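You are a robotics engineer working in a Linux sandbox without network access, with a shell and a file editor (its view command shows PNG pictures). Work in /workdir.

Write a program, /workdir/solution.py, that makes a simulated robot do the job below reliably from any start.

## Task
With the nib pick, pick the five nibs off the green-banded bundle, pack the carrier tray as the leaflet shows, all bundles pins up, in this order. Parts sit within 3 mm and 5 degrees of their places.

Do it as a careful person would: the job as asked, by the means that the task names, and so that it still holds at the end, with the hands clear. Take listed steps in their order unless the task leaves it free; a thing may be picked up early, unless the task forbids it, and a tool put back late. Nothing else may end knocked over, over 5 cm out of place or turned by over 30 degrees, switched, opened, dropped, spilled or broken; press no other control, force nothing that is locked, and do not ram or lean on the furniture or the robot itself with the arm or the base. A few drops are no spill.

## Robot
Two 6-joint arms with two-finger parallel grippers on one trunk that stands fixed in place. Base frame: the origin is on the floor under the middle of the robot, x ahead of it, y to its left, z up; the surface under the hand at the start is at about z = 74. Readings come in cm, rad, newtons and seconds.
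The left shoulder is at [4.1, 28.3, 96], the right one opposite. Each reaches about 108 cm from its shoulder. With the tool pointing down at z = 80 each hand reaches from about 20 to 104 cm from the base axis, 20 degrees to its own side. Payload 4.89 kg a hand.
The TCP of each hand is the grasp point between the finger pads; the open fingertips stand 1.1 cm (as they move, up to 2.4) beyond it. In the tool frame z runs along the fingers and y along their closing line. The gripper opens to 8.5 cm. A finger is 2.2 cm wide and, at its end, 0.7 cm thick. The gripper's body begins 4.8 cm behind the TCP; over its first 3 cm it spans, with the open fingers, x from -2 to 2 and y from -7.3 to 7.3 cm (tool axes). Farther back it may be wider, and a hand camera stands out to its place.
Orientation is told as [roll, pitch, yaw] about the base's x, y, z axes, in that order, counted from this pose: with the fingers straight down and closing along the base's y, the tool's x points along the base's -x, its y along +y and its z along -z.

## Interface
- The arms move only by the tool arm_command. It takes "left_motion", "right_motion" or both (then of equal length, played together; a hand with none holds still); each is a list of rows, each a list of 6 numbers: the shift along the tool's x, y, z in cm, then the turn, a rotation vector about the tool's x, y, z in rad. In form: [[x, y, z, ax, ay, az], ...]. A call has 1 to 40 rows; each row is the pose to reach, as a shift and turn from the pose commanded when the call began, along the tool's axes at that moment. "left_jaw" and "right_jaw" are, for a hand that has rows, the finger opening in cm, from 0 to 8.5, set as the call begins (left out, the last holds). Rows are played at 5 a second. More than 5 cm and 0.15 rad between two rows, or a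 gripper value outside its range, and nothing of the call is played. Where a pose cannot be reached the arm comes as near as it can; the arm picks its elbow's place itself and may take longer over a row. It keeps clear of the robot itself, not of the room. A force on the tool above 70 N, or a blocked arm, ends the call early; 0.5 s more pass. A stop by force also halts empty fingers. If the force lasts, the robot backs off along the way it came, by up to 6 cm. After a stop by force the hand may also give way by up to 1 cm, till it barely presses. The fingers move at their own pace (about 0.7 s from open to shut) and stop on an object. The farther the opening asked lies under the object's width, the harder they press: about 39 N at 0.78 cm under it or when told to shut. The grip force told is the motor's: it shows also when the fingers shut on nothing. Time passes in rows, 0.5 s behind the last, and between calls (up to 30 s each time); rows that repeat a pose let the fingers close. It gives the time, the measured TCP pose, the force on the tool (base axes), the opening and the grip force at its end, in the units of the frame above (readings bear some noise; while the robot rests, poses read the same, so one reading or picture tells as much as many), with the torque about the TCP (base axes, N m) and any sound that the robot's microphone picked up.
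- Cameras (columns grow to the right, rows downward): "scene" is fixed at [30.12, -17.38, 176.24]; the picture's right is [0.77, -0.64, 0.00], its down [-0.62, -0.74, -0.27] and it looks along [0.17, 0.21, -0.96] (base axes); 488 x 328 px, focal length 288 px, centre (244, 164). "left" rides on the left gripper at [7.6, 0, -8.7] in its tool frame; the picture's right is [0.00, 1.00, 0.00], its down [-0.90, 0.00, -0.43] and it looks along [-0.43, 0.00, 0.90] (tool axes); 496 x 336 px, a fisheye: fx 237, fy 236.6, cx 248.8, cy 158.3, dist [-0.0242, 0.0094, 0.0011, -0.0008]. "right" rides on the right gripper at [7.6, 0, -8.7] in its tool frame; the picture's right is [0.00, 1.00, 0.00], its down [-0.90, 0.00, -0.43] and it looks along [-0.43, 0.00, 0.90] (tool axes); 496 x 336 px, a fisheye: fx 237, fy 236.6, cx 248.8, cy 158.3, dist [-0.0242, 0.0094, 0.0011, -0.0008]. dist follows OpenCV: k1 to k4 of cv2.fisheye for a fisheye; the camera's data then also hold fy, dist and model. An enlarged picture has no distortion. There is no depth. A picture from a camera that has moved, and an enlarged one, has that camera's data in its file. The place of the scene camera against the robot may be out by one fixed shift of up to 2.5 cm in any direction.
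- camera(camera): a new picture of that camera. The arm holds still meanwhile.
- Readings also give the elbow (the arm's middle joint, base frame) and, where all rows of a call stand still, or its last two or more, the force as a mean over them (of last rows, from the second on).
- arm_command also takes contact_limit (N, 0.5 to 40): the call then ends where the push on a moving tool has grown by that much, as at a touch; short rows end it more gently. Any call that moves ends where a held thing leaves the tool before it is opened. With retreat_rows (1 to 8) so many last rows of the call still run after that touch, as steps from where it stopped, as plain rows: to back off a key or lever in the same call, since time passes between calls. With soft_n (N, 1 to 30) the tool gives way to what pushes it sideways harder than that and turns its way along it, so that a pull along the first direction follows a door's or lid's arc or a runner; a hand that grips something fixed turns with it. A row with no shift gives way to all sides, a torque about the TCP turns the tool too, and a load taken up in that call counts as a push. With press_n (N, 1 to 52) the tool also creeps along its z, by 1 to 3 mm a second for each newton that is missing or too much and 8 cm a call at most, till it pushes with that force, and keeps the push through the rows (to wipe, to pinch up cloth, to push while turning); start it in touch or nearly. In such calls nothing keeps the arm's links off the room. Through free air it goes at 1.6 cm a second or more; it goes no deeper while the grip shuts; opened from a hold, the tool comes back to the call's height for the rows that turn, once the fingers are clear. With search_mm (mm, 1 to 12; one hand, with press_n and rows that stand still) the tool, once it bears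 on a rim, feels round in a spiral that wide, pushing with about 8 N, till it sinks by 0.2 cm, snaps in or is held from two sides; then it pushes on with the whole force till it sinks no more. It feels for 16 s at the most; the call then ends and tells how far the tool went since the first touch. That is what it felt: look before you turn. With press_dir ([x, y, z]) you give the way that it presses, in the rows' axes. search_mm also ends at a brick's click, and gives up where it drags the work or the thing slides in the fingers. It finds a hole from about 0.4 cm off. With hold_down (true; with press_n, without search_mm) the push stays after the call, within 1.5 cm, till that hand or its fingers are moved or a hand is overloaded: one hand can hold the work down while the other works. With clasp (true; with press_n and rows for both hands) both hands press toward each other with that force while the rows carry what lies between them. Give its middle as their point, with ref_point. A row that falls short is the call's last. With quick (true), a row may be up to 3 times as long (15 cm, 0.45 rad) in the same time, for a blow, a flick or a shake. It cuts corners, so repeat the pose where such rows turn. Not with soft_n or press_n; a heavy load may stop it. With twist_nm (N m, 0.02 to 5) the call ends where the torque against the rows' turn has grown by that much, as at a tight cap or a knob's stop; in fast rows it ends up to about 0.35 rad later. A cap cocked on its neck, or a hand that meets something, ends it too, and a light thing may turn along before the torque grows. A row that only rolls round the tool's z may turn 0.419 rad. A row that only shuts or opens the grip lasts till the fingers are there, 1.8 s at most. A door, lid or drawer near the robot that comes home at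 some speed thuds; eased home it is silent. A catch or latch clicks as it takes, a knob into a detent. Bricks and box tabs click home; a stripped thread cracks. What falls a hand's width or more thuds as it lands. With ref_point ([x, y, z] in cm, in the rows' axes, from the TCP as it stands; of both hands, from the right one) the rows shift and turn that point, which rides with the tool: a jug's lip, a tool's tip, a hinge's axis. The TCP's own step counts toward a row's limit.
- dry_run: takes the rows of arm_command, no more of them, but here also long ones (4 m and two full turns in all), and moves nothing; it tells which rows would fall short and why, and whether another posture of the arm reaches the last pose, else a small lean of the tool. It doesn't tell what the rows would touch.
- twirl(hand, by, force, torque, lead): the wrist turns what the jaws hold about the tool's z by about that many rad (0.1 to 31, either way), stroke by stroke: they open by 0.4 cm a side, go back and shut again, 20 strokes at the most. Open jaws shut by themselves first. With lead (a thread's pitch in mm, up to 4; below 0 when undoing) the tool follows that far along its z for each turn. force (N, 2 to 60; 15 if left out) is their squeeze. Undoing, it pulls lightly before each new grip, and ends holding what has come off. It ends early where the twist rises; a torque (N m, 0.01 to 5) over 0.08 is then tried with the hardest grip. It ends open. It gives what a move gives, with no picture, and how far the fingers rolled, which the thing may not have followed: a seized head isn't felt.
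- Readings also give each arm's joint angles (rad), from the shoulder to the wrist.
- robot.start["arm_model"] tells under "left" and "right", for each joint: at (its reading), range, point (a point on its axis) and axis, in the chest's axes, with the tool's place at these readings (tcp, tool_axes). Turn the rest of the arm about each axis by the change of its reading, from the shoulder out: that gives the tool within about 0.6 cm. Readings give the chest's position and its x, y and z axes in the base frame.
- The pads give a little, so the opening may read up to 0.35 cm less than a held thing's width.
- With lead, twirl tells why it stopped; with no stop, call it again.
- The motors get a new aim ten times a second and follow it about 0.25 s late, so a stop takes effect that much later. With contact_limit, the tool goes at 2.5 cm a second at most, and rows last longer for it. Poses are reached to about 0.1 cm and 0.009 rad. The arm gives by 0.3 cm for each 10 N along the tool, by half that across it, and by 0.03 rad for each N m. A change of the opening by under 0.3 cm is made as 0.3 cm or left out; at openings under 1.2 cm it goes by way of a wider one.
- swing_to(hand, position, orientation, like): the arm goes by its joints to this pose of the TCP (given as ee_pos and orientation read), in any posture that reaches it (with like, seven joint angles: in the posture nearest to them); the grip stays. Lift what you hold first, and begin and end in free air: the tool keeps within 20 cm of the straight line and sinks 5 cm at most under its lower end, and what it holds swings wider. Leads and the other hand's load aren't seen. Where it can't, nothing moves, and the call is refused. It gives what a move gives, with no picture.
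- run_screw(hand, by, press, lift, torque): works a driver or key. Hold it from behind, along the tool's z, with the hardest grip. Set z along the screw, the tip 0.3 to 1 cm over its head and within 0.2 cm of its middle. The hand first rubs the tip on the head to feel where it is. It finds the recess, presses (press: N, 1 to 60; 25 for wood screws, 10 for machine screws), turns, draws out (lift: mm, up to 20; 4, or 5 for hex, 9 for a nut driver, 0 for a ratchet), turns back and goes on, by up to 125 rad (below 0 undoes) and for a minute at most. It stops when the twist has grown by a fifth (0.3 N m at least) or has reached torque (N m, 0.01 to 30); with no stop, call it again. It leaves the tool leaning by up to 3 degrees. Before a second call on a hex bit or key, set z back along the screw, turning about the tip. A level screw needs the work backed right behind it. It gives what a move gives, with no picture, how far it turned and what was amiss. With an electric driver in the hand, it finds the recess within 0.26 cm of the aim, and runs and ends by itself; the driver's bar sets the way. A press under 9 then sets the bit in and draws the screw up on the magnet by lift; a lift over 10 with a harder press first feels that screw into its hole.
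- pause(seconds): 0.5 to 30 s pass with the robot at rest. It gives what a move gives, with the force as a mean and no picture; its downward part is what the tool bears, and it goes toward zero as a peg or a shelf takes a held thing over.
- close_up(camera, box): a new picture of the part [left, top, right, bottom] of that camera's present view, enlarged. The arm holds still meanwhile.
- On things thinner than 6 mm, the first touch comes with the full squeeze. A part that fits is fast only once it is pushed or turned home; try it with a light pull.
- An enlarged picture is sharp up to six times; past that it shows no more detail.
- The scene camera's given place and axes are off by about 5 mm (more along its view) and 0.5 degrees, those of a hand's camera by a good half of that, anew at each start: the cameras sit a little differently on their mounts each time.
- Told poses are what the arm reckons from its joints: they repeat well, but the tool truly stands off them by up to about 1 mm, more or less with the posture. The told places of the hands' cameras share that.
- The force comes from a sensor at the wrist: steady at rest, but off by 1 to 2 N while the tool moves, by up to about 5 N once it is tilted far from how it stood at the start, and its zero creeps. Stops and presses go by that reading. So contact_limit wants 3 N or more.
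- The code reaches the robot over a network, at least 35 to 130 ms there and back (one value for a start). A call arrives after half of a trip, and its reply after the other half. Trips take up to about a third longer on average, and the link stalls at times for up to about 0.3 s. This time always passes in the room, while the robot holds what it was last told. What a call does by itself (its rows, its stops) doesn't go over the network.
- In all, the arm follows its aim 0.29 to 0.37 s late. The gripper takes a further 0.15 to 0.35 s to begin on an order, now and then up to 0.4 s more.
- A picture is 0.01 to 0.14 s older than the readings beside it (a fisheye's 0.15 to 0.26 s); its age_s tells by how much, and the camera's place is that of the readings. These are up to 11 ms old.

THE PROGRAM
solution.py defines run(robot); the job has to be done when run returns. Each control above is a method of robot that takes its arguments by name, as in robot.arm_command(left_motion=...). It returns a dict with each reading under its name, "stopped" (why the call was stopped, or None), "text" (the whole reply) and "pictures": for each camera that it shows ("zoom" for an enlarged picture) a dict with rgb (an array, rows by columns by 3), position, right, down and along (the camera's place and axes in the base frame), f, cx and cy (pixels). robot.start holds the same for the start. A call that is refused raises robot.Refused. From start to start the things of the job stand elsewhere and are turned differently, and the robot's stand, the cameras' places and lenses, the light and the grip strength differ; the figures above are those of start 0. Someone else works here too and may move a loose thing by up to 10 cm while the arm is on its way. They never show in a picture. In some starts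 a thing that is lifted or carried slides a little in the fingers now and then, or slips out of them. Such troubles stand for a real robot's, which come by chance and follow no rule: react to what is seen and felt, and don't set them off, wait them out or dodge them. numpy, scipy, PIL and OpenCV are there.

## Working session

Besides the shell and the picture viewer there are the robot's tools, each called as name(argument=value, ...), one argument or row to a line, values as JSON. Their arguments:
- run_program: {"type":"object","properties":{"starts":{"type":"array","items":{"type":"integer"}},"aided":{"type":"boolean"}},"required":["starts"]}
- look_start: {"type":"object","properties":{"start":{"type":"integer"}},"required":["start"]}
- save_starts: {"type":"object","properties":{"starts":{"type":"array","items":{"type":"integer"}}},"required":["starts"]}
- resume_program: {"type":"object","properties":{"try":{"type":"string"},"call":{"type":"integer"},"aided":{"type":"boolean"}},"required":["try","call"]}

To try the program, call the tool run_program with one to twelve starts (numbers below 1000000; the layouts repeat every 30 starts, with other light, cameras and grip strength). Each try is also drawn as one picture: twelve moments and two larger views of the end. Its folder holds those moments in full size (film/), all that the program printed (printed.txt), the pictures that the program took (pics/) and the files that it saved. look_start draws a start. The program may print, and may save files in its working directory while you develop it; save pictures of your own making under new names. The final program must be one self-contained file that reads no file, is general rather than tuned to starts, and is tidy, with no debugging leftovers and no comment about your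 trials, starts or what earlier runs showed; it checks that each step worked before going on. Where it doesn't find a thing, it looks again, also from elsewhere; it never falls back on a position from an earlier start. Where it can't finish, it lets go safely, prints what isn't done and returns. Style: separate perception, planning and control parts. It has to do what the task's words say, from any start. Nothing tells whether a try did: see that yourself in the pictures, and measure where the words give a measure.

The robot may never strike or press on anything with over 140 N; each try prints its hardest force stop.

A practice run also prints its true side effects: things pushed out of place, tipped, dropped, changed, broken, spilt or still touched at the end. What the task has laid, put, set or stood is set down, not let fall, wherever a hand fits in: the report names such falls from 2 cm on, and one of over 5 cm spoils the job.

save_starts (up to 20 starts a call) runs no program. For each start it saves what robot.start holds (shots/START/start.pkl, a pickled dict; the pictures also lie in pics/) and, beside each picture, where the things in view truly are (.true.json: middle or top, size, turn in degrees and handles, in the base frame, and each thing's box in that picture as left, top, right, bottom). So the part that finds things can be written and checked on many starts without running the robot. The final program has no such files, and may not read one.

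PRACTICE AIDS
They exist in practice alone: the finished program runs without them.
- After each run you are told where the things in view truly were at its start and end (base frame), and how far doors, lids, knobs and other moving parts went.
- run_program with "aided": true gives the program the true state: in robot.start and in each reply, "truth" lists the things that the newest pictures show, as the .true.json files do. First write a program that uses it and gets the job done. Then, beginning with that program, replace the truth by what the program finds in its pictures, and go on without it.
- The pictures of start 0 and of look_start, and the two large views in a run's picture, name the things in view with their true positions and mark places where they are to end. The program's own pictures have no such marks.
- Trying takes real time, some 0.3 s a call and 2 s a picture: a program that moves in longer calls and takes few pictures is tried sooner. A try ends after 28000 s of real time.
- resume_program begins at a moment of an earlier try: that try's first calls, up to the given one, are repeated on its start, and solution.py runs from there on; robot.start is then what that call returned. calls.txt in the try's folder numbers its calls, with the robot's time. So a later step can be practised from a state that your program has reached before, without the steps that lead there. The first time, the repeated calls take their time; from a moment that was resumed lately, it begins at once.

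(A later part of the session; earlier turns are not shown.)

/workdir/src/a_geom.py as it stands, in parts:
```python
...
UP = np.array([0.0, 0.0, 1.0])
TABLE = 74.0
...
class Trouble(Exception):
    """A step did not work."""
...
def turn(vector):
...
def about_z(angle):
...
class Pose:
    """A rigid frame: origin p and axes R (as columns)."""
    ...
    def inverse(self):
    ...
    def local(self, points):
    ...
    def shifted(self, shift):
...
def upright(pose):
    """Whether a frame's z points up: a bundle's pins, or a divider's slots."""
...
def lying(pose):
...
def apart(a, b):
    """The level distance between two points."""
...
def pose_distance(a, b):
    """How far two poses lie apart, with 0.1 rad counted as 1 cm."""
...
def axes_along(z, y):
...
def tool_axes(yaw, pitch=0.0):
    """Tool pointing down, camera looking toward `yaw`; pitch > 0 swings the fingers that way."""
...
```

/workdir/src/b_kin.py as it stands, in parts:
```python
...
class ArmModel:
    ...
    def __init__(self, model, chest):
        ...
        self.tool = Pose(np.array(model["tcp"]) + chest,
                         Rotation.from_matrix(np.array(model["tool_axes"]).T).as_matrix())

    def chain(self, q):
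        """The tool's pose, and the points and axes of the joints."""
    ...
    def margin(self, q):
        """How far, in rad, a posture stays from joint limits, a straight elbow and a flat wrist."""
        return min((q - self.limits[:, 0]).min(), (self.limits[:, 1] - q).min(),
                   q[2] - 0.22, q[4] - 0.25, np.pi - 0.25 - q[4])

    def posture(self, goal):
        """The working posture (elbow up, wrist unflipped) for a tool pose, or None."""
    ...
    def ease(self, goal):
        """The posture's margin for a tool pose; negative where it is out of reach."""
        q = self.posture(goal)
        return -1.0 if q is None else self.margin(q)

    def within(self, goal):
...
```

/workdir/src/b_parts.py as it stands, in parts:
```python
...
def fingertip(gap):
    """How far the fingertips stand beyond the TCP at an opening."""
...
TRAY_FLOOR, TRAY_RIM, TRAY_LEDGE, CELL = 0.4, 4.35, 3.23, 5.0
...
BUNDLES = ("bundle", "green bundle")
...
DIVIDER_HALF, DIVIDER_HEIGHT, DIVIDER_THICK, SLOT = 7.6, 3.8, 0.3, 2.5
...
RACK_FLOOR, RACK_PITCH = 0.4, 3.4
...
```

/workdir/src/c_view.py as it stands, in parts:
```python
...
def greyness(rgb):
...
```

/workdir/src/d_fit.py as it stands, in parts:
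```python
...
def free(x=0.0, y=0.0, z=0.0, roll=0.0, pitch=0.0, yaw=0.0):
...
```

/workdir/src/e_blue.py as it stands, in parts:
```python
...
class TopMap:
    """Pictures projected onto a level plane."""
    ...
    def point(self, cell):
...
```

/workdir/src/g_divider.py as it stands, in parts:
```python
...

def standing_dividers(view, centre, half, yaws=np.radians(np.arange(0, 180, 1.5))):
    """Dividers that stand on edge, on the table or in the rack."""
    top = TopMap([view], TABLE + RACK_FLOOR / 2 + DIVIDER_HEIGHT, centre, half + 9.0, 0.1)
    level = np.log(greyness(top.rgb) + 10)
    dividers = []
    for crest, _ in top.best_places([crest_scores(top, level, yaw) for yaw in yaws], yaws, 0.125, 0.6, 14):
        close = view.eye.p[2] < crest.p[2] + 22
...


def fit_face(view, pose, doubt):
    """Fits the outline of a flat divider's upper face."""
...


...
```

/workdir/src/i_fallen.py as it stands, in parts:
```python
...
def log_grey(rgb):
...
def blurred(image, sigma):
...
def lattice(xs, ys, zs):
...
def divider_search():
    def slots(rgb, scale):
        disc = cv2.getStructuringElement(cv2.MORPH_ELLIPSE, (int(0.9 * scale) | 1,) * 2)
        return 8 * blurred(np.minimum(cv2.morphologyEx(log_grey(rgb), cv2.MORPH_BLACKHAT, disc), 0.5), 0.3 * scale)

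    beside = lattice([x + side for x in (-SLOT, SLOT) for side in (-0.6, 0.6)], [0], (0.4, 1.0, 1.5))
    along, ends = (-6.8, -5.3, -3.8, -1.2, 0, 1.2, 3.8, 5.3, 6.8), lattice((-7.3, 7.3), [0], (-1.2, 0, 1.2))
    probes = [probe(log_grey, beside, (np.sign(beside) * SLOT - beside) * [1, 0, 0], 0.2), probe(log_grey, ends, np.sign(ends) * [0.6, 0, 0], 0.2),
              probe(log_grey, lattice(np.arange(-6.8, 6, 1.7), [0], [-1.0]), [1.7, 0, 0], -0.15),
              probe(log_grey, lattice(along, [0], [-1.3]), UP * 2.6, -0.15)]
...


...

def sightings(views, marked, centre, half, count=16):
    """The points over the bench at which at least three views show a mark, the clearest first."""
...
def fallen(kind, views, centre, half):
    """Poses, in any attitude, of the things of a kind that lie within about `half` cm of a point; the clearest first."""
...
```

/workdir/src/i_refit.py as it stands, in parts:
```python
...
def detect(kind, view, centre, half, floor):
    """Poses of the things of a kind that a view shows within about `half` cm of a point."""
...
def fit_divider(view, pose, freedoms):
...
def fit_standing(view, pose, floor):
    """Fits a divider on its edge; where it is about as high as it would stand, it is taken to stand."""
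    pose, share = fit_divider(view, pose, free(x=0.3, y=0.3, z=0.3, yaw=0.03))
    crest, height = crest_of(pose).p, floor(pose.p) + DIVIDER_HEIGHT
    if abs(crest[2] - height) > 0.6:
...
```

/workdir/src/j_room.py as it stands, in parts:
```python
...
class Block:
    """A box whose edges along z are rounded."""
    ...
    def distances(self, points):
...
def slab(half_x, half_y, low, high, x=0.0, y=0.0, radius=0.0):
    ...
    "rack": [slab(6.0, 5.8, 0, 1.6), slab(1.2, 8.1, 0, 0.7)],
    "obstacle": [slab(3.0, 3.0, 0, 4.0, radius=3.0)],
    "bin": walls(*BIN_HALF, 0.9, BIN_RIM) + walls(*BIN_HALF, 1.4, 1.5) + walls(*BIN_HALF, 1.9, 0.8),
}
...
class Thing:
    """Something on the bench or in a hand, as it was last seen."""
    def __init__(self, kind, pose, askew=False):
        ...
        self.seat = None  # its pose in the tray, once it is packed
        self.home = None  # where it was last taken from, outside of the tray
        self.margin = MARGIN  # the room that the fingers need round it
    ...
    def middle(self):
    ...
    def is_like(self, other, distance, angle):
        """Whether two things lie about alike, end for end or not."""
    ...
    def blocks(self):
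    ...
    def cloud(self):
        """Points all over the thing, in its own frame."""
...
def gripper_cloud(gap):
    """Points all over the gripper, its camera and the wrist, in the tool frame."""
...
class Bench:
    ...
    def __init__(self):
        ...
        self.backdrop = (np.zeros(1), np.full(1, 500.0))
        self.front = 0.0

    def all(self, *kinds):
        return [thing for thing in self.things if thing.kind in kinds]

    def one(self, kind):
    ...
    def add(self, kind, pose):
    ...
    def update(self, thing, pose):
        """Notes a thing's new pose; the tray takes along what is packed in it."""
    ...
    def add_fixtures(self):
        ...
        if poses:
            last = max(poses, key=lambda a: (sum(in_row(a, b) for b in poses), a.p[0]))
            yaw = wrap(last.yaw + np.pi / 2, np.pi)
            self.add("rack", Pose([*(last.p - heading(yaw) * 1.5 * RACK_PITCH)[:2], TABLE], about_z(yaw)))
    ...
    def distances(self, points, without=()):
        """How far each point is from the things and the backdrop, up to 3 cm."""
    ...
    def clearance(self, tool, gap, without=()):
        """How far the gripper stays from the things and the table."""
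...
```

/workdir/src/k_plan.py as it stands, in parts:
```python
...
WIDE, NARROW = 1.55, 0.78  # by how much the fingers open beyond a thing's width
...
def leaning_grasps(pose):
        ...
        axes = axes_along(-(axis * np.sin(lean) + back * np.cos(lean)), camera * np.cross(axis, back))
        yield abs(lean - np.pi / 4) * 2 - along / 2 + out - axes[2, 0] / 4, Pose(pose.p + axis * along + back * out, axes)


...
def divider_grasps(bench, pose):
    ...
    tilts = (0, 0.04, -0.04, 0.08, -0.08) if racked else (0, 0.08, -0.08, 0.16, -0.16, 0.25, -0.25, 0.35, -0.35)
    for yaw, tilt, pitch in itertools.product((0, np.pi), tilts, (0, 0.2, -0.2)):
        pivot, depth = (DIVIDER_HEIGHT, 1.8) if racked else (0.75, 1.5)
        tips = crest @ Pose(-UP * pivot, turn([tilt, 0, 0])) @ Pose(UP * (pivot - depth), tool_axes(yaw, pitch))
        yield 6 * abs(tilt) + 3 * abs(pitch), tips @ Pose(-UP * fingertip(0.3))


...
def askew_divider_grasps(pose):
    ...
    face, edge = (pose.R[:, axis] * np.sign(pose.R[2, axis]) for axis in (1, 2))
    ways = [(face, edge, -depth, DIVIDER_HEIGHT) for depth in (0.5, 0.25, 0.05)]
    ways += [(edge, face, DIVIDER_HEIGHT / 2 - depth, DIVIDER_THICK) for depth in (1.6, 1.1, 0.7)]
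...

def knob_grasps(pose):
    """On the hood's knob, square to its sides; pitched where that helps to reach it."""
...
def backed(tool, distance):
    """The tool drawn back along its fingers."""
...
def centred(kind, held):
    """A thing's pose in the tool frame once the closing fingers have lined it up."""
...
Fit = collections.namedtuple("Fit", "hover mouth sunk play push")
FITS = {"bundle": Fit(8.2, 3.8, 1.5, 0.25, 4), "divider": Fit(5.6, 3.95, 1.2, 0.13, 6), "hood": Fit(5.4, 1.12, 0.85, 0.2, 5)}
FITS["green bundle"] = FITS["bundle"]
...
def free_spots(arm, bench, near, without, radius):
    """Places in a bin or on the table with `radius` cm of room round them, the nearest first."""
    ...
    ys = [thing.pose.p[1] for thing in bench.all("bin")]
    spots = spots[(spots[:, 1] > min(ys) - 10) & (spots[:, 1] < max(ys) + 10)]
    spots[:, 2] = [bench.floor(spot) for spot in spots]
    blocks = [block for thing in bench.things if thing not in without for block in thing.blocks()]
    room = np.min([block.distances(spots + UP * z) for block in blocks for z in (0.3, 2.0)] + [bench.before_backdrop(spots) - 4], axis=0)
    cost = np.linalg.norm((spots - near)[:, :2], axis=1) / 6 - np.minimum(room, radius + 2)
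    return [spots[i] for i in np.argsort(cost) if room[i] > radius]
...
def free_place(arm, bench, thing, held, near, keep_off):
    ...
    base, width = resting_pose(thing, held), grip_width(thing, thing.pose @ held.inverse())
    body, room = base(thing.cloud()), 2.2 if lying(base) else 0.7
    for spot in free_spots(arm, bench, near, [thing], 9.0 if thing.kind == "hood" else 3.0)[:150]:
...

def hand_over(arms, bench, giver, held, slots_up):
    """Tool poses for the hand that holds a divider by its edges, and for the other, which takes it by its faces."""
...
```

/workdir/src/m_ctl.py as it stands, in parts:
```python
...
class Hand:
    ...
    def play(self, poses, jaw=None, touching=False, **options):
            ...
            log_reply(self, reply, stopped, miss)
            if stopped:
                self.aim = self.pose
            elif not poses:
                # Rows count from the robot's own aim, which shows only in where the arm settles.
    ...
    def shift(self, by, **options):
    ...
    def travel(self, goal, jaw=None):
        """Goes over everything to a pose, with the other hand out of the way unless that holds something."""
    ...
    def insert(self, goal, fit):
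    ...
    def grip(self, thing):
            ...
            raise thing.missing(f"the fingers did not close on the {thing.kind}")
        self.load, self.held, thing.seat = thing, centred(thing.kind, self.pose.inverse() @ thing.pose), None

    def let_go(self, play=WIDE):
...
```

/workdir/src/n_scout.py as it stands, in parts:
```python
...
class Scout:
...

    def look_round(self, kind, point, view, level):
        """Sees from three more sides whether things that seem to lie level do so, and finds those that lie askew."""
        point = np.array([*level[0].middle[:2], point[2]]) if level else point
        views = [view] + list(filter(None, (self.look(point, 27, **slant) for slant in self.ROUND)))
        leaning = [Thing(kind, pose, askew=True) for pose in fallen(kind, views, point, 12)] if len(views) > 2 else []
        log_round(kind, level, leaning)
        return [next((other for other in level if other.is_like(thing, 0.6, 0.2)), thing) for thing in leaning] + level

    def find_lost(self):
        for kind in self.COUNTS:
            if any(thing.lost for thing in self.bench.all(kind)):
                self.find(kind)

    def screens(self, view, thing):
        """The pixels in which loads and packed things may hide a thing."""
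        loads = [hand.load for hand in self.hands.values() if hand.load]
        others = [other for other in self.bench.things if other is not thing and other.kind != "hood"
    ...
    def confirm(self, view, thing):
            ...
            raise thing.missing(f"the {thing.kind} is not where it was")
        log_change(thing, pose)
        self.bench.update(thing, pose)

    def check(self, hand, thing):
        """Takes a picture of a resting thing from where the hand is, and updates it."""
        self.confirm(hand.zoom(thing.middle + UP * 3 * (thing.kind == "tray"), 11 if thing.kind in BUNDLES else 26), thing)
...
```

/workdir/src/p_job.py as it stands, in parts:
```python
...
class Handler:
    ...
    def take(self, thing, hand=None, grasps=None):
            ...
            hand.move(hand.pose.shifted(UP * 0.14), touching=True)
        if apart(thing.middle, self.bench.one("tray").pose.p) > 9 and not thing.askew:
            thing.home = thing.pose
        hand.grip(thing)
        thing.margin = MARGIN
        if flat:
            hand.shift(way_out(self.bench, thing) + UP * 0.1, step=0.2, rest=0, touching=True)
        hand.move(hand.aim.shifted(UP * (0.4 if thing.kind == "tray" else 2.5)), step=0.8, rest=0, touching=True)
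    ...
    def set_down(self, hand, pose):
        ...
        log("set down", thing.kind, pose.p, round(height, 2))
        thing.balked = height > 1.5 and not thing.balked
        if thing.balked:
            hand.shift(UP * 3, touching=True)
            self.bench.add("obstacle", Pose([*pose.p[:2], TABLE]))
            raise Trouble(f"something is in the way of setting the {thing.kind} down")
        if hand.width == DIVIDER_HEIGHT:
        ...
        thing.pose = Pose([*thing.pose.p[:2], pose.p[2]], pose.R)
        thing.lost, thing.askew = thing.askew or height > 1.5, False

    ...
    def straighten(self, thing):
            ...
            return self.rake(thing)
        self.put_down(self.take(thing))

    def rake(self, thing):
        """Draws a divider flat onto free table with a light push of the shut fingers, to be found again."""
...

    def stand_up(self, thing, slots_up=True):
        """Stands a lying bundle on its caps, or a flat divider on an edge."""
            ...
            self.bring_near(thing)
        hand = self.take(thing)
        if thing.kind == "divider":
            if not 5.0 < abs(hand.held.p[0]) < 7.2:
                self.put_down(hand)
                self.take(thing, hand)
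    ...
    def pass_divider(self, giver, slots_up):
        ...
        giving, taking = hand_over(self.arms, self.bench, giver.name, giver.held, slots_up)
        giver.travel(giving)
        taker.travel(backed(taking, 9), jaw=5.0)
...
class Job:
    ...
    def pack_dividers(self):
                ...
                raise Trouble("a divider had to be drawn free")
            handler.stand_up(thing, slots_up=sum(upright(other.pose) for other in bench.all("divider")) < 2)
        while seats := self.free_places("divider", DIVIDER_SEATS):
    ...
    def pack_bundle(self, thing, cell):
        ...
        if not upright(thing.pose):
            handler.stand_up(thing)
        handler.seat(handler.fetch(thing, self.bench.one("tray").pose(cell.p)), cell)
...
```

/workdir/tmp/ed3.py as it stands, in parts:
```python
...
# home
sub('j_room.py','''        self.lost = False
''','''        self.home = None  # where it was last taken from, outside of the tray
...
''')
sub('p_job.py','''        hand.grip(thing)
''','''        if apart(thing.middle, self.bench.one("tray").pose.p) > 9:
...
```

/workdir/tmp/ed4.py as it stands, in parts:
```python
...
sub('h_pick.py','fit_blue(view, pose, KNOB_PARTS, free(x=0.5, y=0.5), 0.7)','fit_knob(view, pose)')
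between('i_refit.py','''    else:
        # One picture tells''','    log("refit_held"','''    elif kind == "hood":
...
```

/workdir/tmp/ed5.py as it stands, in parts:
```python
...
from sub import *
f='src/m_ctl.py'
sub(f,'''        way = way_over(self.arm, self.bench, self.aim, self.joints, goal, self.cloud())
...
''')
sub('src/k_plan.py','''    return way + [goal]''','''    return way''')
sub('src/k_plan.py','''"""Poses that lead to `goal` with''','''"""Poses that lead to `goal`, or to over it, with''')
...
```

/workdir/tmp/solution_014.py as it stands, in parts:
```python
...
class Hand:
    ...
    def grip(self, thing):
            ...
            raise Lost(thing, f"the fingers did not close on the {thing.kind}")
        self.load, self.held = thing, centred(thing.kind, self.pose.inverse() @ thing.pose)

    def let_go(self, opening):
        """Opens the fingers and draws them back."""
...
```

```bash
cd /workdir && cp -r src src_bak_024 && cat > tmp/ed1.py <<'EOF'
import sys; sys.path.insert(0,'tmp')
from sub import *
# 1
sub('k_plan.py','"divider": Fit(5.6, 3.95, 1.2, 0.13, 6)','"divider": Fit(6.2, 3.95, 1.7, 0.13, 6)')
sub('k_plan.py','''    for yaw, tilt, pitch in itertools.product((0, np.pi), tilts, (0, 0.2, -0.2)):
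        pivot, depth = (DIVIDER_HEIGHT, 1.8) if racked else (0.75, 1.5)
        tips = crest @ Pose(-UP * pivot, turn([tilt, 0, 0])) @ Pose(UP * (pivot - depth), tool_axes(yaw, pitch))
        yield 6 * abs(tilt) + 3 * abs(pitch), tips @ Pose(-UP * fingertip(0.3))
''','''    pivot, depths = (DIVIDER_HEIGHT, (2.25, 1.8)) if racked else (0.75, (2.25, 1.5))
    for yaw, tilt, pitch, depth in itertools.product((0, np.pi), tilts, (0, 0.2, -0.2), depths):
        tips = crest @ Pose(-UP * pivot, turn([tilt, 0, 0])) @ Pose(UP * (pivot - depth), tool_axes(yaw, pitch))
        yield (2 + 2.5 * depth) * abs(tilt) + 3 * abs(pitch) - depth / 2, tips @ Pose(-UP * fingertip(0.3))
''')
sub('p_job.py','''        thing.balked = height > 1.5 and not thing.balked
        if thing.balked:
            hand.shift(UP * 3, touching=True)
            self.bench.add("obstacle", Pose([*pose.p[:2], TABLE]))
''','''        thing.balked = height > 2.0 and not thing.balked
        if thing.balked:
            hand.shift(UP * 3, touching=True)
            self.bench.avoided.append(thing.middle)
''')
sub('p_job.py','thing.lost, thing.askew = thing.askew or height > 1.5, False','thing.lost, thing.askew = thing.askew or height > 0.8, False')
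sub('n_scout.py','''        log_change(thing, pose)
        self.bench.update(thing, pose)

    def check(self''','''        log_change(thing, pose)
        self.bench.update(thing, pose)
        thing.lost = False

    def check(self''')
# 2
sub('p_job.py','''        if apart(thing.middle, self.bench.one("tray").pose.p) > 9 and not thing.askew:
            thing.home = thing.pose
        hand.grip(thing)
''','''        home = thing.pose
        hand.grip(thing)
        if apart(home.p, self.bench.one("tray").pose.p) > 9 and not thing.askew:
            thing.home = home
''')
sub('m_ctl.py','''        self.load, self.held, thing.seat = thing, centred(thing.kind, self.pose.inverse() @ thing.pose), None
''','''        self.load, self.held = thing, centred(thing.kind, self.pose.inverse() @ thing.pose)
        thing.seat = thing.home = None
''')
sub('j_room.py','self.home = None  # where it was last taken from, outside of the tray','self.home = None  # where the hand that holds it took it from, if it can go back there')
# 3, 4
sub('j_room.py','''    "obstacle": [slab(3.0, 3.0, 0, 4.0, radius=3.0)],
''','')
sub('j_room.py','''        self.front = 0.0

''','''        self.front = 0.0
        self.avoided = []  # places at which something unseen was in the way

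''')
sub('k_plan.py','spots = spots[(spots[:, 1] > min(ys) - 10) & (spots[:, 1] < max(ys) + 10)]','spots = spots[(spots[:, 1] > min(ys) - 17) & (spots[:, 1] < max(ys) + 17)]')
sub('k_plan.py','''    blocks = [block for thing in bench.things if thing not in without for block in thing.blocks()]
''','''    blocks = [block for thing in bench.things if thing not in without for block in thing.blocks()]
    blocks += [Block(Pose([*point[:2], TABLE]), (3.0, 3.0, 4.0), 3.0) for point in bench.avoided]
''')
# 5
sub('b_kin.py','''                         Rotation.from_matrix(np.array(model["tool_axes"]).T).as_matrix())
''','''                         Rotation.from_matrix(np.array(model["tool_axes"]).T).as_matrix())
        self.balks = []  # tool poses on the way to which the arm was stopped
''')
sub('b_kin.py','''        """How far, in rad, a posture stays from joint limits, a straight elbow and a flat wrist."""''','''        """How far, in rad, a posture stays from joint limits, a straight or folded elbow and a flat wrist."""''')
sub('b_kin.py','q[2] - 0.22, q[4] - 0.25','q[2] - 0.22, 2.76 - q[2], q[4] - 0.25')
sub('b_kin.py','''        """The posture's margin for a tool pose; negative where it is out of reach."""
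        q = self.posture(goal)
        return -1.0 if q is None else self.margin(q)
''','''        """The posture's margin for a tool pose; negative where it is out of reach or has failed twice."""
        q = self.posture(goal)
        return -1.0 if q is None or sum(pose_distance(goal, balk) < 4 for balk in self.balks) > 1 else self.margin(q)
''')
sub('m_ctl.py','''        if stopped:
            raise Trouble(f"the {self.name} hand was stopped on its way''','''        if stopped:
            self.arm.balks.append(goal)
            raise Trouble(f"the {self.name} hand was stopped on its way''')
# 6
sub('m_ctl.py','''            if stopped:
                self.aim = self.pose
''','''            if stopped or "press_n" in options:
                self.aim = self.pose
''')
# 10
sub('j_room.py','''            last = max(poses, key=lambda a: (sum(in_row(a, b) for b in poses), a.p[0]))
''','''            row = max(([b for b in poses if in_row(a, b)] for a in poses), key=lambda row: (len(row), max(b.p[0] for b in row)))
            last = max(row, key=lambda pose: pose.p[0])
''')
EOF
python3 tmp/ed1.py && grep -n "def pose_distance" -A5 src/a_geom.py; cat tmp/t9.py | head -60; cat tmp/t3.py | head -80
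```

```text
116:def pose_distance(a, b):
117-    """How far two poses lie apart, with 0.1 rad counted as 1 cm."""
118-    return float(np.linalg.norm(a.twist_to(b) * [1, 1, 1, 10, 10, 10]))
119-
120-
121-def axes_along(z, y):
import sys,time; sys.path.insert(0,'tmp')
from lib import *
from t3 import true_bench
A=models(0); rng=np.random.default_rng(1)
a=unit([.3,.4,.5]); print('levelling', levelling(a)@a, levelling(-a)@-a)
for s in (0,4,15,19):
    b,pk=true_bench(s); tray=b.one('tray')
    # a bundle that leans on a bin's wall
    for trial in range(4):
        t=b.all('bundle')[trial]; old=t.pose; bn=b.all('bin')[0].pose
        ang=rng.uniform(0,6.28); tilt=np.radians(rng.choice([25,65,115,155]))
        R=about_z(ang)@turn([0,tilt,0]); mid=np.array([b.front+10,b.middle_line(),TABLE+3.6])
        t.pose=Pose(mid-R[:,2]*3.0,R); t.askew=True
        t0=time.time(); G=workable_grasps(A['left'],b,t,askew_bundle_grasps); t1=time.time()
        o=f'{s} bundle tilt {np.degrees(tilt):.0f} n {len(G)} {t1-t0:.1f}s'
        if G:
            tool=G[0][0]; held=centred(t.kind,tool.inverse()@t.pose); base=resting_pose(t,held)
            P=free_place(A['left'],b,t,held,t.middle,[]); o+=f' toolz {tool.R[:,2].round(2)} base z {base.R[:,2].round(2)} place {P and P.p.round(1)} toolz there {P and (P@held.inverse()).R[:,2].round(2)} {time.time()-t1:.1f}s'
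        print(o); t.pose,t.askew=old,False
    for trial in range(4):
        t=b.all('divider')[trial]; old=t.pose
        ang=rng.uniform(0,6.28); roll=np.radians(rng.choice([30,60,80,110,150])); R=about_z(ang)@turn([0,rng.uniform(-.15,.15),0])@turn([roll,0,0])
        t.pose=Pose([b.front+12,b.middle_line(),0],R); t.pose.p[2]=TABLE-np.vstack(t.solids())[:,2].min(); t.askew=True
        t0=time.time(); G=workable_grasps(A['left'],b,t,askew_divider_grasps); t1=time.time()
        o=f'{s} divider roll {np.degrees(roll):.0f} n {len(G)} {t1-t0:.1f}s'
        if G:
            tool=G[0][0]; held=centred(t.kind,tool.inverse()@t.pose); base=resting_pose(t,held)
            P=free_place(A['left'],b,t,held,t.middle,[]); o+=f' w {grip_width(t,tool)} toolz {tool.R[:,2].round(2)} base z {base.R[:,2].round(2)} {base.p} place {P and P.p.round(1)} toolz there {P and (P@held.inverse()).R[:,2].round(2)} {time.time()-t1:.1f}s'
        t1=time.time(); K=raking_stroke(A['left'],b,t); o+=f' rake {K and K[1].round(1)} {time.time()-t1:.1f}s'
        print(o); t.pose,t.askew=old,False
    t=b.one('hood'); old=t.pose
    for trial in range(2):
        R=about_z(rng.uniform(0,6.28))@turn([0,.35,0]); t.pose=Pose([b.front+12,b.middle_line(),0],R); t.pose.p[2]=TABLE-np.vstack(t.solids())[:,2].min(); t.askew=True
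        t0=time.time(); G=workable_grasps(A['right'],b,t,knob_grasps); t1=time.time(); o=f'{s} hood n {len(G)} {t1-t0:.1f}s'
        if G:
            tool=G[0][0]; held=centred(t.kind,tool.inverse()@t.pose); P=free_place(A['right'],b,t,held,t.middle,[]); o+=f' place {P and P.p.round(1)} {P and P.R[:,2]} toolz there {P and (P@held.inverse()).R[:,2].round(2)} {time.time()-t1:.1f}s'
        print(o)
    t.pose,t.askew=old,False
    t=b.one('pick'); old=t.pose
    for trial in range(2):
        R=about_z(rng.uniform(0,6.28))@turn([0,.2*trial,0]); t.pose=Pose([b.front+14,b.middle_line(),0],R); t.pose.p[2]=TABLE-np.vstack(t.solids())[:,2].min(); t.askew=bool(trial)
        t0=time.time(); G=workable_grasps(A['right'],b,t,stowing_grasps); t1=time.time(); o=f'{s} pick n {len(G)} {t1-t0:.1f}s'
        if G:
            tool=G[0][0]; held=centred(t.kind,tool.inverse()@t.pose); there=b.one('rest').pose.shifted(UP*PICK_REST)@held.inverse(); o+=f' toolz there {there.R[:,2].round(2)} ease {A["right"].ease(there):.2f} clear {b.clearance(there,2.6,[t]):.2f}'
        print(o)
    t.pose,t.askew=old,False
# offline planning check on the true layouts
import sys,time,json; sys.path.insert(0,'tmp')
from lib import *
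def true_bench(s):
    seen={}
    for f in glob.glob(f'shots/{s}/pics/*.true.json'):
        J=json.load(open(f))
        for t in (J if isinstance(J,list) else J['things']): seen[(t['name'],tuple(t['centre']))]=t
    b=Bench(); T=list(seen.values()); pk=np.array([t for t in T if t['name']=='nib pick'][0]['centre'])
    for t in T:
        c=np.array(t['centre']); a=np.radians(t['yaw']); n=t['name']
        if 'bundle' in n:
            h=heading(a); b.add('green bundle' if 'green' in n else 'bundle', Pose(c-UP*3.39,about_z(a)) if t['tilt']==0 else Pose(c-h*3.39,np.column_stack([UP,np.cross(h,UP),h])))
        elif 'divider' in n: b.add('divider',Pose(c,about_z(a)@turn([np.radians(t['tilt']),0,0])))
        elif 'pick' in n: b.add('pick',Pose(c,about_z(np.pi/2))); b.add('rest',Pose([*c[:2],74],about_z(np.pi/2)))
        else: b.add('tray' if 'tray' in n else 'hood',Pose([*c[:2],74],about_z(a)))
    for sg in (1,-1):
        C=np.array([t.middle for t in b.all('bundle') if (t.middle[1]-pk[1])*sg>0]); m=C.mean(0); d=C[C[:,1]>m[1]].mean(0)-m
        b.add('bin',Pose([*m[:2],74],about_z(bearing(d)-np.pi/2)))
    b.add('rack',Pose([pk[0]+24,pk[1]+30.2,74]))
    ys=np.arange(-70,70,.3); b.backdrop=(ys,np.where((ys>pk[1]-15)&(ys<pk[1]+27),pk[0]+38,500.)); b.front=pk[0]-6
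    return b,pk
if __name__=='__main__':
  A=models(0); print(A['left'].stretch)
  for s in range(30):
    t0=time.time(); b,pk=true_bench(s); tray=b.one('tray'); g=b.one('green bundle'); o=[]
    o.append(len(workable_grasps(A['left'],b,g,leaning_grasps))); o.append(len(workable_grasps(A['right'],b,b.one('pick'),working_grasp)))
    sl=tray_slack(A,b,tray.pose); mv=''
    if sl<0:
        goal=next(tray_moves(A,b,[g]),None); mv=None if goal is None else ((goal.p-tray.pose.p)[:2].tolist(),round(np.degrees(wrap(goal.yaw-tray.pose.yaw))),[len(workable_grasps(A[h],b,tray,wall_grasps)) for h in HANDS])
    dv=[]
    for d in b.all('divider'):
        G=[] if lying(d.pose) else workable_grasps(A['left'],b,d,functools.partial(divider_grasps,b)); dv.append(round(float(np.degrees(np.arccos(min(1,-G[0][0].R[2,2]))))) if G else None)
    bn=[len(workable_grasps(A['left' if t.middle[1]>pk[1] else 'right'],b,t,functools.partial(top_grasps,tray) if upright(t.pose) else leaning_grasps)) for t in b.all('bundle')]
    G=workable_grasps(A['right'],b,b.one('hood'),knob_grasps)
    print(s,o,round(sl,1),mv,dv,bn,round(float(np.degrees(np.arccos(min(1,-G[0][0].R[2,2]))))) if G else None,round(time.time()-t0,1))
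```

```bash
cd /workdir && cat > tmp/ed2.py <<'EOF'
import sys; sys.path.insert(0,'tmp')
from sub import *
# 3
between('k_plan.py','''    body, room = base(thing.cloud()), 2.2 if lying(base) else 0.7''','''def hand_over(''','''    body, yaws = base(thing.cloud()), np.radians(sorted(range(0, 360, 30), key=lambda degrees: abs(degrees - 180)))
    spots = [spot for spot in free_spots(arm, bench, near, [thing], 9.0 if thing.kind == "hood" else 3.0)
             if all(apart(spot, point) > 15.5 for point in keep_off) and (spot[2] == TABLE or thing.kind in BUNDLES)]
    for room, spot, yaw in itertools.product((2.2, 0.7) if lying(base) else (0.7,), spots[:100] + spots[100::3], yaws):
        place = Pose(spot, about_z(yaw))
        tool = place @ base @ held.inverse()
        if (place(body)[:, 0].min() > bench.front and bench.distances(place(body), [thing]).min() > room
                and min(arm.ease(tool), arm.ease(tool.shifted(UP * 9))) > 0.2
                and bench.clearance(tool.shifted(UP * 0.6 * (width == DIVIDER_HEIGHT)), width + WIDE, [thing]) > 0.55):
            return place @ base
    return None


''')
# 7
sub('i_refit.py','''    pose, share = fit_divider(view, pose, free(x=0.3, y=0.3, z=0.3, yaw=0.03))
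    crest, height''','''    for aside in (0, 0.25, -0.25, 0.5, -0.5):
        fitted, share = fit_divider(view, pose @ Pose([0, aside, 0]), free(x=0.3, y=0.3, z=0.3, yaw=0.03))
        if share > 0.6:
            break
    else:
        fitted, share = fit_divider(view, pose, free(x=0.3, y=0.3, z=0.3, yaw=0.03))
    pose = fitted
    crest, height''')
# 8
between('i_fallen.py','''    def slots(rgb, scale):''','''    beside = lattice(''','''    def slots(rgb, scale):
        """Narrow dark lines, above all those in an even surface."""
        disc = lambda width: cv2.getStructuringElement(cv2.MORPH_ELLIPSE, (int(width * scale) | 1,) * 2)
        closed = cv2.morphologyEx(log_grey(rgb), cv2.MORPH_CLOSE, disc(0.9))
        even = np.exp(-cv2.morphologyEx(closed, cv2.MORPH_GRADIENT, disc(1.4)) / 0.1)
        return 16 * blurred(np.minimum(closed - log_grey(rgb), 0.5) * (0.3 + even), 0.25 * scale)

''')
sub('i_fallen.py','def sightings(views, marked, centre, half, count=16):','def sightings(views, marked, centre, half, count=40):')
# 9
sub('g_divider.py','''def standing_dividers(view, centre, half, yaws=np.radians(np.arange(0, 180, 1.5))):
    """Dividers that stand on edge, on the table or in the rack."""
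    top = TopMap([view], TABLE + RACK_FLOOR / 2 + DIVIDER_HEIGHT, centre, half + 9.0, 0.1)
    level = np.log(greyness(top.rgb) + 10)
    dividers = []
''','''def standing_dividers(view, centre, half, height=RACK_FLOOR / 2):
    """Dividers that stand on edge at about a height over the table."""
    top = TopMap([view], TABLE + height + DIVIDER_HEIGHT, centre, half + 9.0, 0.1)
    level = np.log(greyness(top.rgb) + 10)
    yaws, dividers = np.radians(np.arange(0, 180, 1.5)), []
''')
sub('g_divider.py','''def fit_face(view, pose, doubt):''','''def perched_dividers(views, centre, half):
    """Dividers that stand on the tray's rim or on other dividers, where two views agree on that."""
    seen = [standing_dividers(view, centre, half, TRAY_RIM - 0.05) for view in views]
    return [one for ones, others in itertools.combinations(seen, 2) for one in ones
            if any(np.linalg.norm(one.p - other.p) < 0.6 for other in others)]


def fit_face(view, pose, doubt):''')
between('n_scout.py','''    def look_round(''','''    def find_lost(''','''    def look_round(self, kind, point, view, level):
        """Sees from three more sides whether things that seem to lie level do so, and finds those that lie askew."""
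        point = np.array([*level[0].middle[:2], point[2]]) if level else point
        width = 34 if kind == "hood" else 30 if kind == "divider" else 27
        views = [view] + list(filter(None, (self.look(point, width, **slant) for slant in self.ROUND)))
        if len(views) < 3:
            return level
        leaning = [Thing(kind, pose, askew=True) for pose in fallen(kind, views, point, 12)]
        again = [Thing(kind, pose) for thing in level for other in views[1:] for pose in detect(kind, other, thing.middle, 3, self.bench.floor)]
        log_round(kind, level, leaning)
        level = [thing for thing in level if any(thing.is_like(other, 0.8, 0.2) for other in leaning + again)]
        perched = [Thing(kind, pose, askew=True) for pose in perched_dividers(views, point, 12)] if kind == "divider" else []
        log("level", len(level), "perched", [thing.pose.p for thing in perched])
        return [next((other for other in level if other.is_like(thing, 0.6, 0.2)), thing) for thing in leaning] + level + perched

''')
# 11
between('p_job.py','''        self.put_down(self.take(thing))

    def rake(''','''    def rake(''','''        hand = self.take(thing)
        self.put_down(self.pass_divider(hand) if self.can_pass(hand) else hand)

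''')
between('p_job.py','''    def stand_up(self''','''        giver.travel(giving)''','''    def stand_up(self, thing):
        """Stands a lying bundle on its caps, or a flat divider on an edge."""
        if thing.kind in BUNDLES and not self.taker(thing):
            self.bring_near(thing)
        hand = self.take(thing)
        if thing.kind == "divider":
            if not self.can_pass(hand):
                self.put_down(hand)
                self.take(thing, hand)
            hand = self.pass_divider(hand)
        self.put_down(hand)

    def can_pass(self, hand):
        """Whether a hand holds a divider by its edges and leaves its middle free."""
        return hand.load.kind == "divider" and hand.width == DIVIDER_HEIGHT and 5.0 < abs(hand.held.p[0]) < 7.2

    def pass_divider(self, giver):
        """Hands a divider that is held by its edges to the other hand, which takes it by its faces, the way up that is wanting."""
        thing, taker = giver.load, giver.partner
        slots_up = sum(upright(other.pose) for other in self.bench.all("divider") if other is not thing) < 2
        giving, taking = hand_over(self.arms, self.bench, giver.name, giver.held, slots_up)
''')
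sub('p_job.py','''            handler.stand_up(thing, slots_up=sum(upright(other.pose) for other in bench.all("divider")) < 2)''','''            handler.stand_up(thing)''')
between('k_plan.py','''    ways = [(face, edge, -depth, DIVIDER_HEIGHT)''','''def knob_grasps(''','''    ways = [(face, edge, -depth, DIVIDER_HEIGHT, 6.3) for depth in (0.5, 0.25, 0.05)]
    ways += [(edge, face, DIVIDER_HEIGHT / 2 - depth, DIVIDER_THICK, 0.0) for depth in (1.6, 1.1, 0.7)]
    spots = (-7.3, -6.3, -5.3, -4.0, -1.2, 0.0, 1.2, 4.0, 5.3, 6.3, 7.3)
    for (out, across, height, width, best), along, pitch, camera in itertools.product(ways, spots, (0, 0.35, -0.35), (-1, 1)):
        way_in = -turn(across * pitch) @ out
        if way_in[2] < -0.6:
            tips = Pose(pose([along, 0, 0]) + out * height, axes_along(way_in, camera * across))
            yield 2 * way_in[2] + abs(abs(along) - best) / 8 + height + 2 * abs(pitch), backed(tips, fingertip(width))


''')
# 12
sub('k_plan.py','''        yield abs(lean - np.pi / 4) * 2 - along / 2 + out - axes[2, 0] / 4, Pose(pose.p + axis * along + back * out, axes)
''','''        tool = Pose(pose.p + axis * along + back * out, axes)
        if pose.local(tool(gripper_cloud(5.6)))[:, 2].min() > 0.6:
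            yield abs(lean - np.pi / 4) * 2 - along / 2 + out - axes[2, 0] / 4, tool
''')
EOF
python3 tmp/ed2.py && ./build.sh debug tmp/drop.py && cat tmp/lib.py | head -30; python3 tmp/lint.py | head; (python3 tmp/t3.py > tmp/t3.out 2>&1 &) ; OMP_NUM_THREADS=1 python3 tmp/tg.py divider
```

```text
< truncated: earlier output is in /tmp/bash_jobs.1000/8ded84a05506/stdout >
.endswith('.pkl') else name+'.pkl','rb')); v=View.__new__(View); v.__dict__.update(d)
    v.rgb=(cv2.imdecode(d['rgb'],1) if d['rgb'].ndim<3 else d['rgb']).astype(np.float32); v.told=Pose(*d['told']); v.eye=Pose(*d['eye']); v.focal=float(np.ravel(v.focal)[0])
    v.blocked=np.unpackbits(d['blocked']).reshape(v.rgb.shape[:2])>0 if 'blocked' in d else np.zeros(v.rgb.shape[:2],bool)
    if 'tool' in d: v.tool=Pose(*d['tool'])
    return v
def rectify(v,o,ex,ey,rx,ry,s,grid=1.0,gain=1.0):
    """plane picture with grid; x right, y down"""
    xs=np.arange(rx[0],rx[1],1/s); ys=np.arange(ry[0],ry[1],1/s)
    X,Y=np.meshgrid(xs,ys); P=np.asarray(o,float)+X[...,None]*np.asarray(ex,float)+Y[...,None]*np.asarray(ey,float)
    uv=v.project(P); im=v.sample(uv); im[~v.shows(uv,border=0)]//=3
    im=np.ascontiguousarray((255*np.clip(im/255,0,1)**(1/gain))[...,::-1]).astype(np.uint8)
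    if grid:
        ov=im.copy()
        for g in np.arange(np.ceil(rx[0]/grid)*grid,rx[1],grid):
            c=int(round((g-rx[0])*s)); ov[:,c:c+1]=(0,255,0); cv2.putText(im,f'{g:g}',(c+1,10),0,.35,(0,255,255),1)
        for g in np.arange(np.ceil(ry[0]/grid)*grid,ry[1],grid):
            c=int(round((g-ry[0])*s)); ov[c:c+1]=(0,255,0); cv2.putText(im,f'{g:g}',(1,c-1),0,.35,(0,255,255),1)
        m=(ov!=im).any(2)&(ov==(0,255,0)).all(2); im[m]=(im[m]*.65+ov[m]*.35).astype(np.uint8)
    return im
unused local depth in gripper_solids 242
unused local side in gripper_solids 242
unused local index in outline 404
unused local tangents in profiles 429
unused local lines in profiles 429
unused local widest in fit_blue 631
unused local pose in misses 648
unused local facing in skin 731
unused local scale in fit_hanging 797
unused local along in crest_sides 895
0 024_start30 divider t90 z75.9 off 2 OK  [0.25, 0.25] rank [0, 1] 41s
1 024_start30 divider t90 z75.9 off 9 OK  [0.23, 0.23] rank [0, 1, 23] 47s
2 024_start30 divider t90 z74.1 off 0 OK  [0.27, 0.27] rank [0, 1] 51s
3 024_start30 divider t179 z75.9 off 3 MISS [] rank [148] 51s
6 024_start31 divider t90 z75.9 off 7 OK  [0.11, 0.11] rank [0, 1] 37s
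7 024_start31 divider t90 z75.9 off 12 MISS [] rank [1, 2, 84] 36s
8 024_start31 divider t90 z75.9 off 2 OK  [0.15, 0.15] rank [0, 1] 21s
9 024_start31 divider t90 z75.9 off 10 OK  [0.09, 0.09] rank [0, 1] 31s
10 024_start31 divider t90 z75.9 off 2 OK  [0.12, 0.12, 0.12] rank [0, 1, 144] 22s
11 024_start31 divider t90 z75.9 off 10 OK  [0.04, 0.05] rank [1, 2, 147] 30s
12 024_start31 divider t90 z74.1 off 0 OK  [0.12, 0.12] rank [0, 1, 100] 21s
22 024_start34 divider t89 z77.5 off 2 OK  [0.1, 0.1] rank [0, 1, 137] 32s
23 024_start34 divider t89 z77.5 off 6 OK  [0.09, 0.09] rank [0, 1, 31] 30s
24 024_start34 divider t90 z74.1 off 4 OK  [0.03, 0.03] rank [0, 1, 90] 32s
25 024_start34 divider t90 z74.1 off 0 OK  [0.07, 0.07] rank [0, 1] 26s
26 024_start34 divider t90 z75.9 off 3 OK  [0.05, 0.05] rank [0, 1] 26s
27 024_start34 divider t90 z75.9 off 10 OK  [0.04, 0.04] rank [0, 1] 28s
28 024_start34 divider t90 z75.9 off 0 OK  [0.09, 0.09] rank [0, 1, 168] 37s
29 024_start34 divider t90 z75.9 off 8 OK  [0.05, 0.05] rank [0, 1, 35] 26s
30 024_start34 divider t90 z74.1 off 0 OK  [0.06, 0.06] rank [0, 1, 106] 34s
31 024_start34 divider t90 z76.4 off 5 OK  [0.04, 0.04] rank [0, 2, 94] 32s
32 024_start34 divider t90 z76.4 off 7 OK  [0.06, 0.06] rank [0, 1, 183] 39s
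33 024_start34 divider t90 z76.4 off 4 OK  [0.04, 0.04] rank [0, 2, 153] 42s
34 024_start34 divider t90 z76.4 off 12 OK  [0.06] rank [2, 91, 92] 39s
35 024_start34 divider t90 z76.4 off 13 OK  [0.03, 0.03] rank [1, 22] 42s
36 024_start34 divider t90 z76.4 off 7 OK  [0.06, 0.06] rank [0, 3, 72] 39s
44 024_start39 divider t0 z75.9 off 8 MISS [] rank [45, 54, 66] 49s
71 024_start48 divider t0 z75.9 off 4 MISS [] rank [] 39s
72 024_start48 divider t180 z76.3 off 1 MISS [] rank [18] 41s
73 024_start48 divider t90 z75.8 off 7 OK  [0.14, 0.14] rank [0, 1, 20] 38s
74 024_start51 divider t3 z80.2 off 1 MISS [] rank [65, 95] 46s
Still running in the background as job /tmp/bash_jobs.1000/8ded84a05506 (pid 10414).
```

```bash
cd /workdir && sleep 60; tail -4 /tmp/bash_jobs.1000/8ded84a05506/stdout; cat tmp/t3.out; cat > tmp/tp.py <<'EOF'
from lib import *
import lib; lib.log=lambda *a:None
S=pickle.load(open('tmp/sets2.pkl','rb'))
for i,(d,kind,ns,T,c) in enumerate(S):
    if kind!='divider' or i not in (0,3,8,22,26,31,44,71,72,73,74,75): continue
    views=[load(f'{d}/v{n:03d}') for n in ns]
    P=lib.perched_dividers(views,c,12)
    L=[lib.standing_dividers(v,c,12) for v in views]
    print(i,d[5:],T['centre'],T['tilt'],'perched',[p.p.round(1).tolist() for p in P],'level',[[p.p.round(1).tolist() for p in l if apart(p.p,np.array(T['centre']))<3] for l in L],flush=True)
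EOF
OMP_NUM_THREADS=1 python3 tmp/tp.py
```

```text
78 024_start51 divider t180 z76.3 off 8 MISS [] rank [] 37s
79 024_start51 divider t175 z76.3 off 8 MISS [] rank [] 41s
102 024_start58 divider t32 z75.7 off 4 MISS [] rank [71] 40s
103 024_start58 divider t32 z75.7 off 7 MISS [] rank [28, 43, 191] 36s
89.5
0 [8, 2] 5.0  [0, 0, 0, 0] [5, 6, 11, 10, 8, 6, 8, 6] 0 4.5
1 [10, 2] 0.5  [0, 0, 0, 0] [5, 4, 12, 10, 6, 8, 8, 6] 0 3.9
2 [4, 2] -7.2 ([-9.0, 1.5], -15, [4, 8]) [0, 0, 0, 12] [5, 4, 12, 10, 4, 10, 8, 4] 11 6.2
3 [4, 2] -1.5 ([-2.0, 1.5], 0, [8, 14]) [0, 0, 0, 0] [5, 4, 14, 8, 6, 8, 6, 6] 0 4.0
4 [6, 2] 6.4  [0, 0, 0, 0] [4, 6, 10, 10, 6, 6, 6, 6] 0 4.0
5 [12, 2] -10.2 ([-8.0, -6.0], -15, [10, 8]) [0, 0, 0, 0] [5, 4, 8, 10, 4, 6, 8, 4] 0 4.4
6 [2, 2] -1.2 ([-3.0, 0.0], 0, [12, 8]) [0, 14, 0, 5] [4, 4, 10, 10, 4, 6, 8, 4] 11 4.9
7 [6, 2] 0.2  [0, 0, 0, 0] [5, 4, 14, 10, 6, 8, 6, 4] 0 2.6
8 [12, 2] -9.1 ([-9.0, 4.5], 0, [8, 6]) [0, 0, 0, 0] [5, 4, 14, 10, 6, 6, 6, 4] 0 3.4
9 [10, 2] 0.2  [0, 0, 0, 0] [5, 2, 11, 10, 6, 8, 8, 2] 0 4.2
10 [5, 2] -9.9 ([-9.0, -6.0], 0, [8, 4]) [0, 0, 0, 0] [5, 4, 14, 10, 4, 6, 8, 4] 11 3.7
11 [2, 2] 5.3  [0, 0, 0, 0] [5, 6, 10, 10, 8, 6, 8, 6] 0 2.5
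12 [2, 2] -0.5 ([-1.0, -1.5], 0, [16, 12]) [0, 0, 5, 0] [4, 4, 14, 8, 6, 8, 6, 4] 0 4.5
13 [12, 2] -6.9 ([-9.0, 0.0], 0, [8, 8]) [0, 0, 0, 2] [5, 4, 14, 10, 4, 6, 6, 4] 11 5.4
14 [12, 2] -7.0 ([-7.0, -4.5], 0, [14, 8]) [0, 0, 0, 0] [5, 6, 14, 10, 4, 6, 8, 4] 0 4.7
15 [4, 2] -2.8 ([0.0, 1.5], 0, [12, 16]) [None, 0, 0, 0] [4, 4, 11, 10, 6, 6, 6, 6] 0 4.0
16 [2, 2] -4.2 ([-5.0, -1.5], 0, [10, 8]) [0, 0, 0, 0] [5, 4, 14, 10, 6, 6, 8, 4] 0 4.3
17 [6, 2] -8.9 ([-10.0, 4.5], 15, [4, 8]) [0, 0, 0, 12] [5, 4, 8, 10, 4, 8, 8, 4] 11 5.6
18 [4, 2] -2.3 ([-3.0, 1.5], 0, [8, 10]) [0, 0, 0, 0] [5, 4, 10, 8, 6, 8, 8, 4] 0 3.8
19 [10, 2] -15.5 ([-18.0, 0.0], 0, [12, 12]) [0, 14, 0, 2] [5, 2, 14, 10, 2, 6, 8, 4] 11 7.6
20 [10, 2] -6.1 ([-6.0, 4.5], 0, [10, 16]) [0, 0, 0, 0] [5, 6, 10, 10, 8, 8, 6, 8] 0 4.0
21 [10, 2] 1.7  [0, 0, 0, 0] [4, 6, 12, 10, 6, 8, 8, 6] 0 3.9
22 [6, 2] 3.0  [0, 0, 0, 0] [5, 4, 8, 10, 4, 6, 8, 4] 0 3.6
23 [2, 2] 7.9  [0, 0, 0, 0] [5, 6, 12, 8, 8, 6, 8, 6] 0 3.2
24 [12, 2] 3.2  [0, 0, 0, 0] [5, 6, 14, 10, 6, 8, 8, 6] 0 3.1
25 [10, 2] 2.6  [0, 0, 0, 0] [5, 6, 12, 8, 6, 8, 6, 6] 0 3.2
26 [4, 2] -10.5 ([-11.0, -4.5], 15, [6, 20]) [0, 0, 0, 2] [5, 2, 14, 10, 2, 8, 8, 2] 11 5.9
27 [7, 2] -0.8 ([-2.0, 0.0], 0, [12, 16]) [0, 0, 0, 0] [4, 2, 14, 6, 2, 6, 8, 2] 0 3.3
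28 [12, 2] -4.0 ([-4.0, -3.0], 0, [10, 8]) [0, 0, 0, 0] [5, 4, 14, 10, 6, 8, 6, 4] 0 3.0
29 [10, 2] 10.1  [0, 0, 0, 0] [5, 6, 10, 10, 6, 5, 8, 6] 0 2.5
0 024_start30 [68.9, 22.3, 75.9] 90 perched [] level [[], [], [], []]
3 024_start30 [73.2, 12.7, 75.9] 179 perched [] level [[[73.2, 12.8, 76.1]], [[73.2, 12.7, 76.4]], [[72.7, 12.8, 76.5]], [[73.2, 12.9, 76.1]]]
8 024_start31 [81.2, 25.4, 75.9] 90 perched [] level [[], [], [], []]
22 024_start34 [77.3, 15.7, 77.5] 89 perched [] level [[], [], [], []]
26 024_start34 [68.1, 34.2, 75.9] 90 perched [] level [[], [], [], []]
31 024_start34 [65.0, 30.0, 76.4] 90 perched [] level [[], [], [], []]
44 024_start39 [68.4, 5.5, 75.9] 0 perched [] level [[[68.4, 5.3, 76.1]], [[68.4, 5.4, 75.9]], [[67.7, 5.4, 76.6]], [[68.5, 5.5, 76.1]]]
71 024_start48 [79.7, 12.0, 75.9] 0 perched [] level [[[79.7, 12.1, 76.1]], [[79.7, 12.0, 76.0]], [[79.4, 12.1, 76.3]], [[79.7, 12.2, 76.1]]]
72 024_start48 [87.1, 24.0, 76.3] 180 perched [] level [[[87.2, 24.1, 76.1]], [[87.0, 23.7, 76.6]], [[87.1, 24.0, 76.4]], [[87.0, 24.4, 76.7]]]
73 024_start48 [82.6, 20.3, 75.8] 90 perched [] level [[], [], [], []]
74 024_start51 [74.3, 7.5, 80.2] 3 perched [[74.1, 7.3, 80.4], [74.1, 7.3, 80.4], [74.2, 7.3, 80.4]] level [[], [], [], [[73.8, 7.4, 76.1]]]
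75 024_start51 [74.3, 7.5, 80.2] 3 perched [[74.2, 7.3, 80.4], [74.2, 7.3, 80.4], [73.9, 7.4, 80.6]] level [[[75.3, 8.1, 76.1]], [], [], [[73.9, 7.3, 76.1]]]
```

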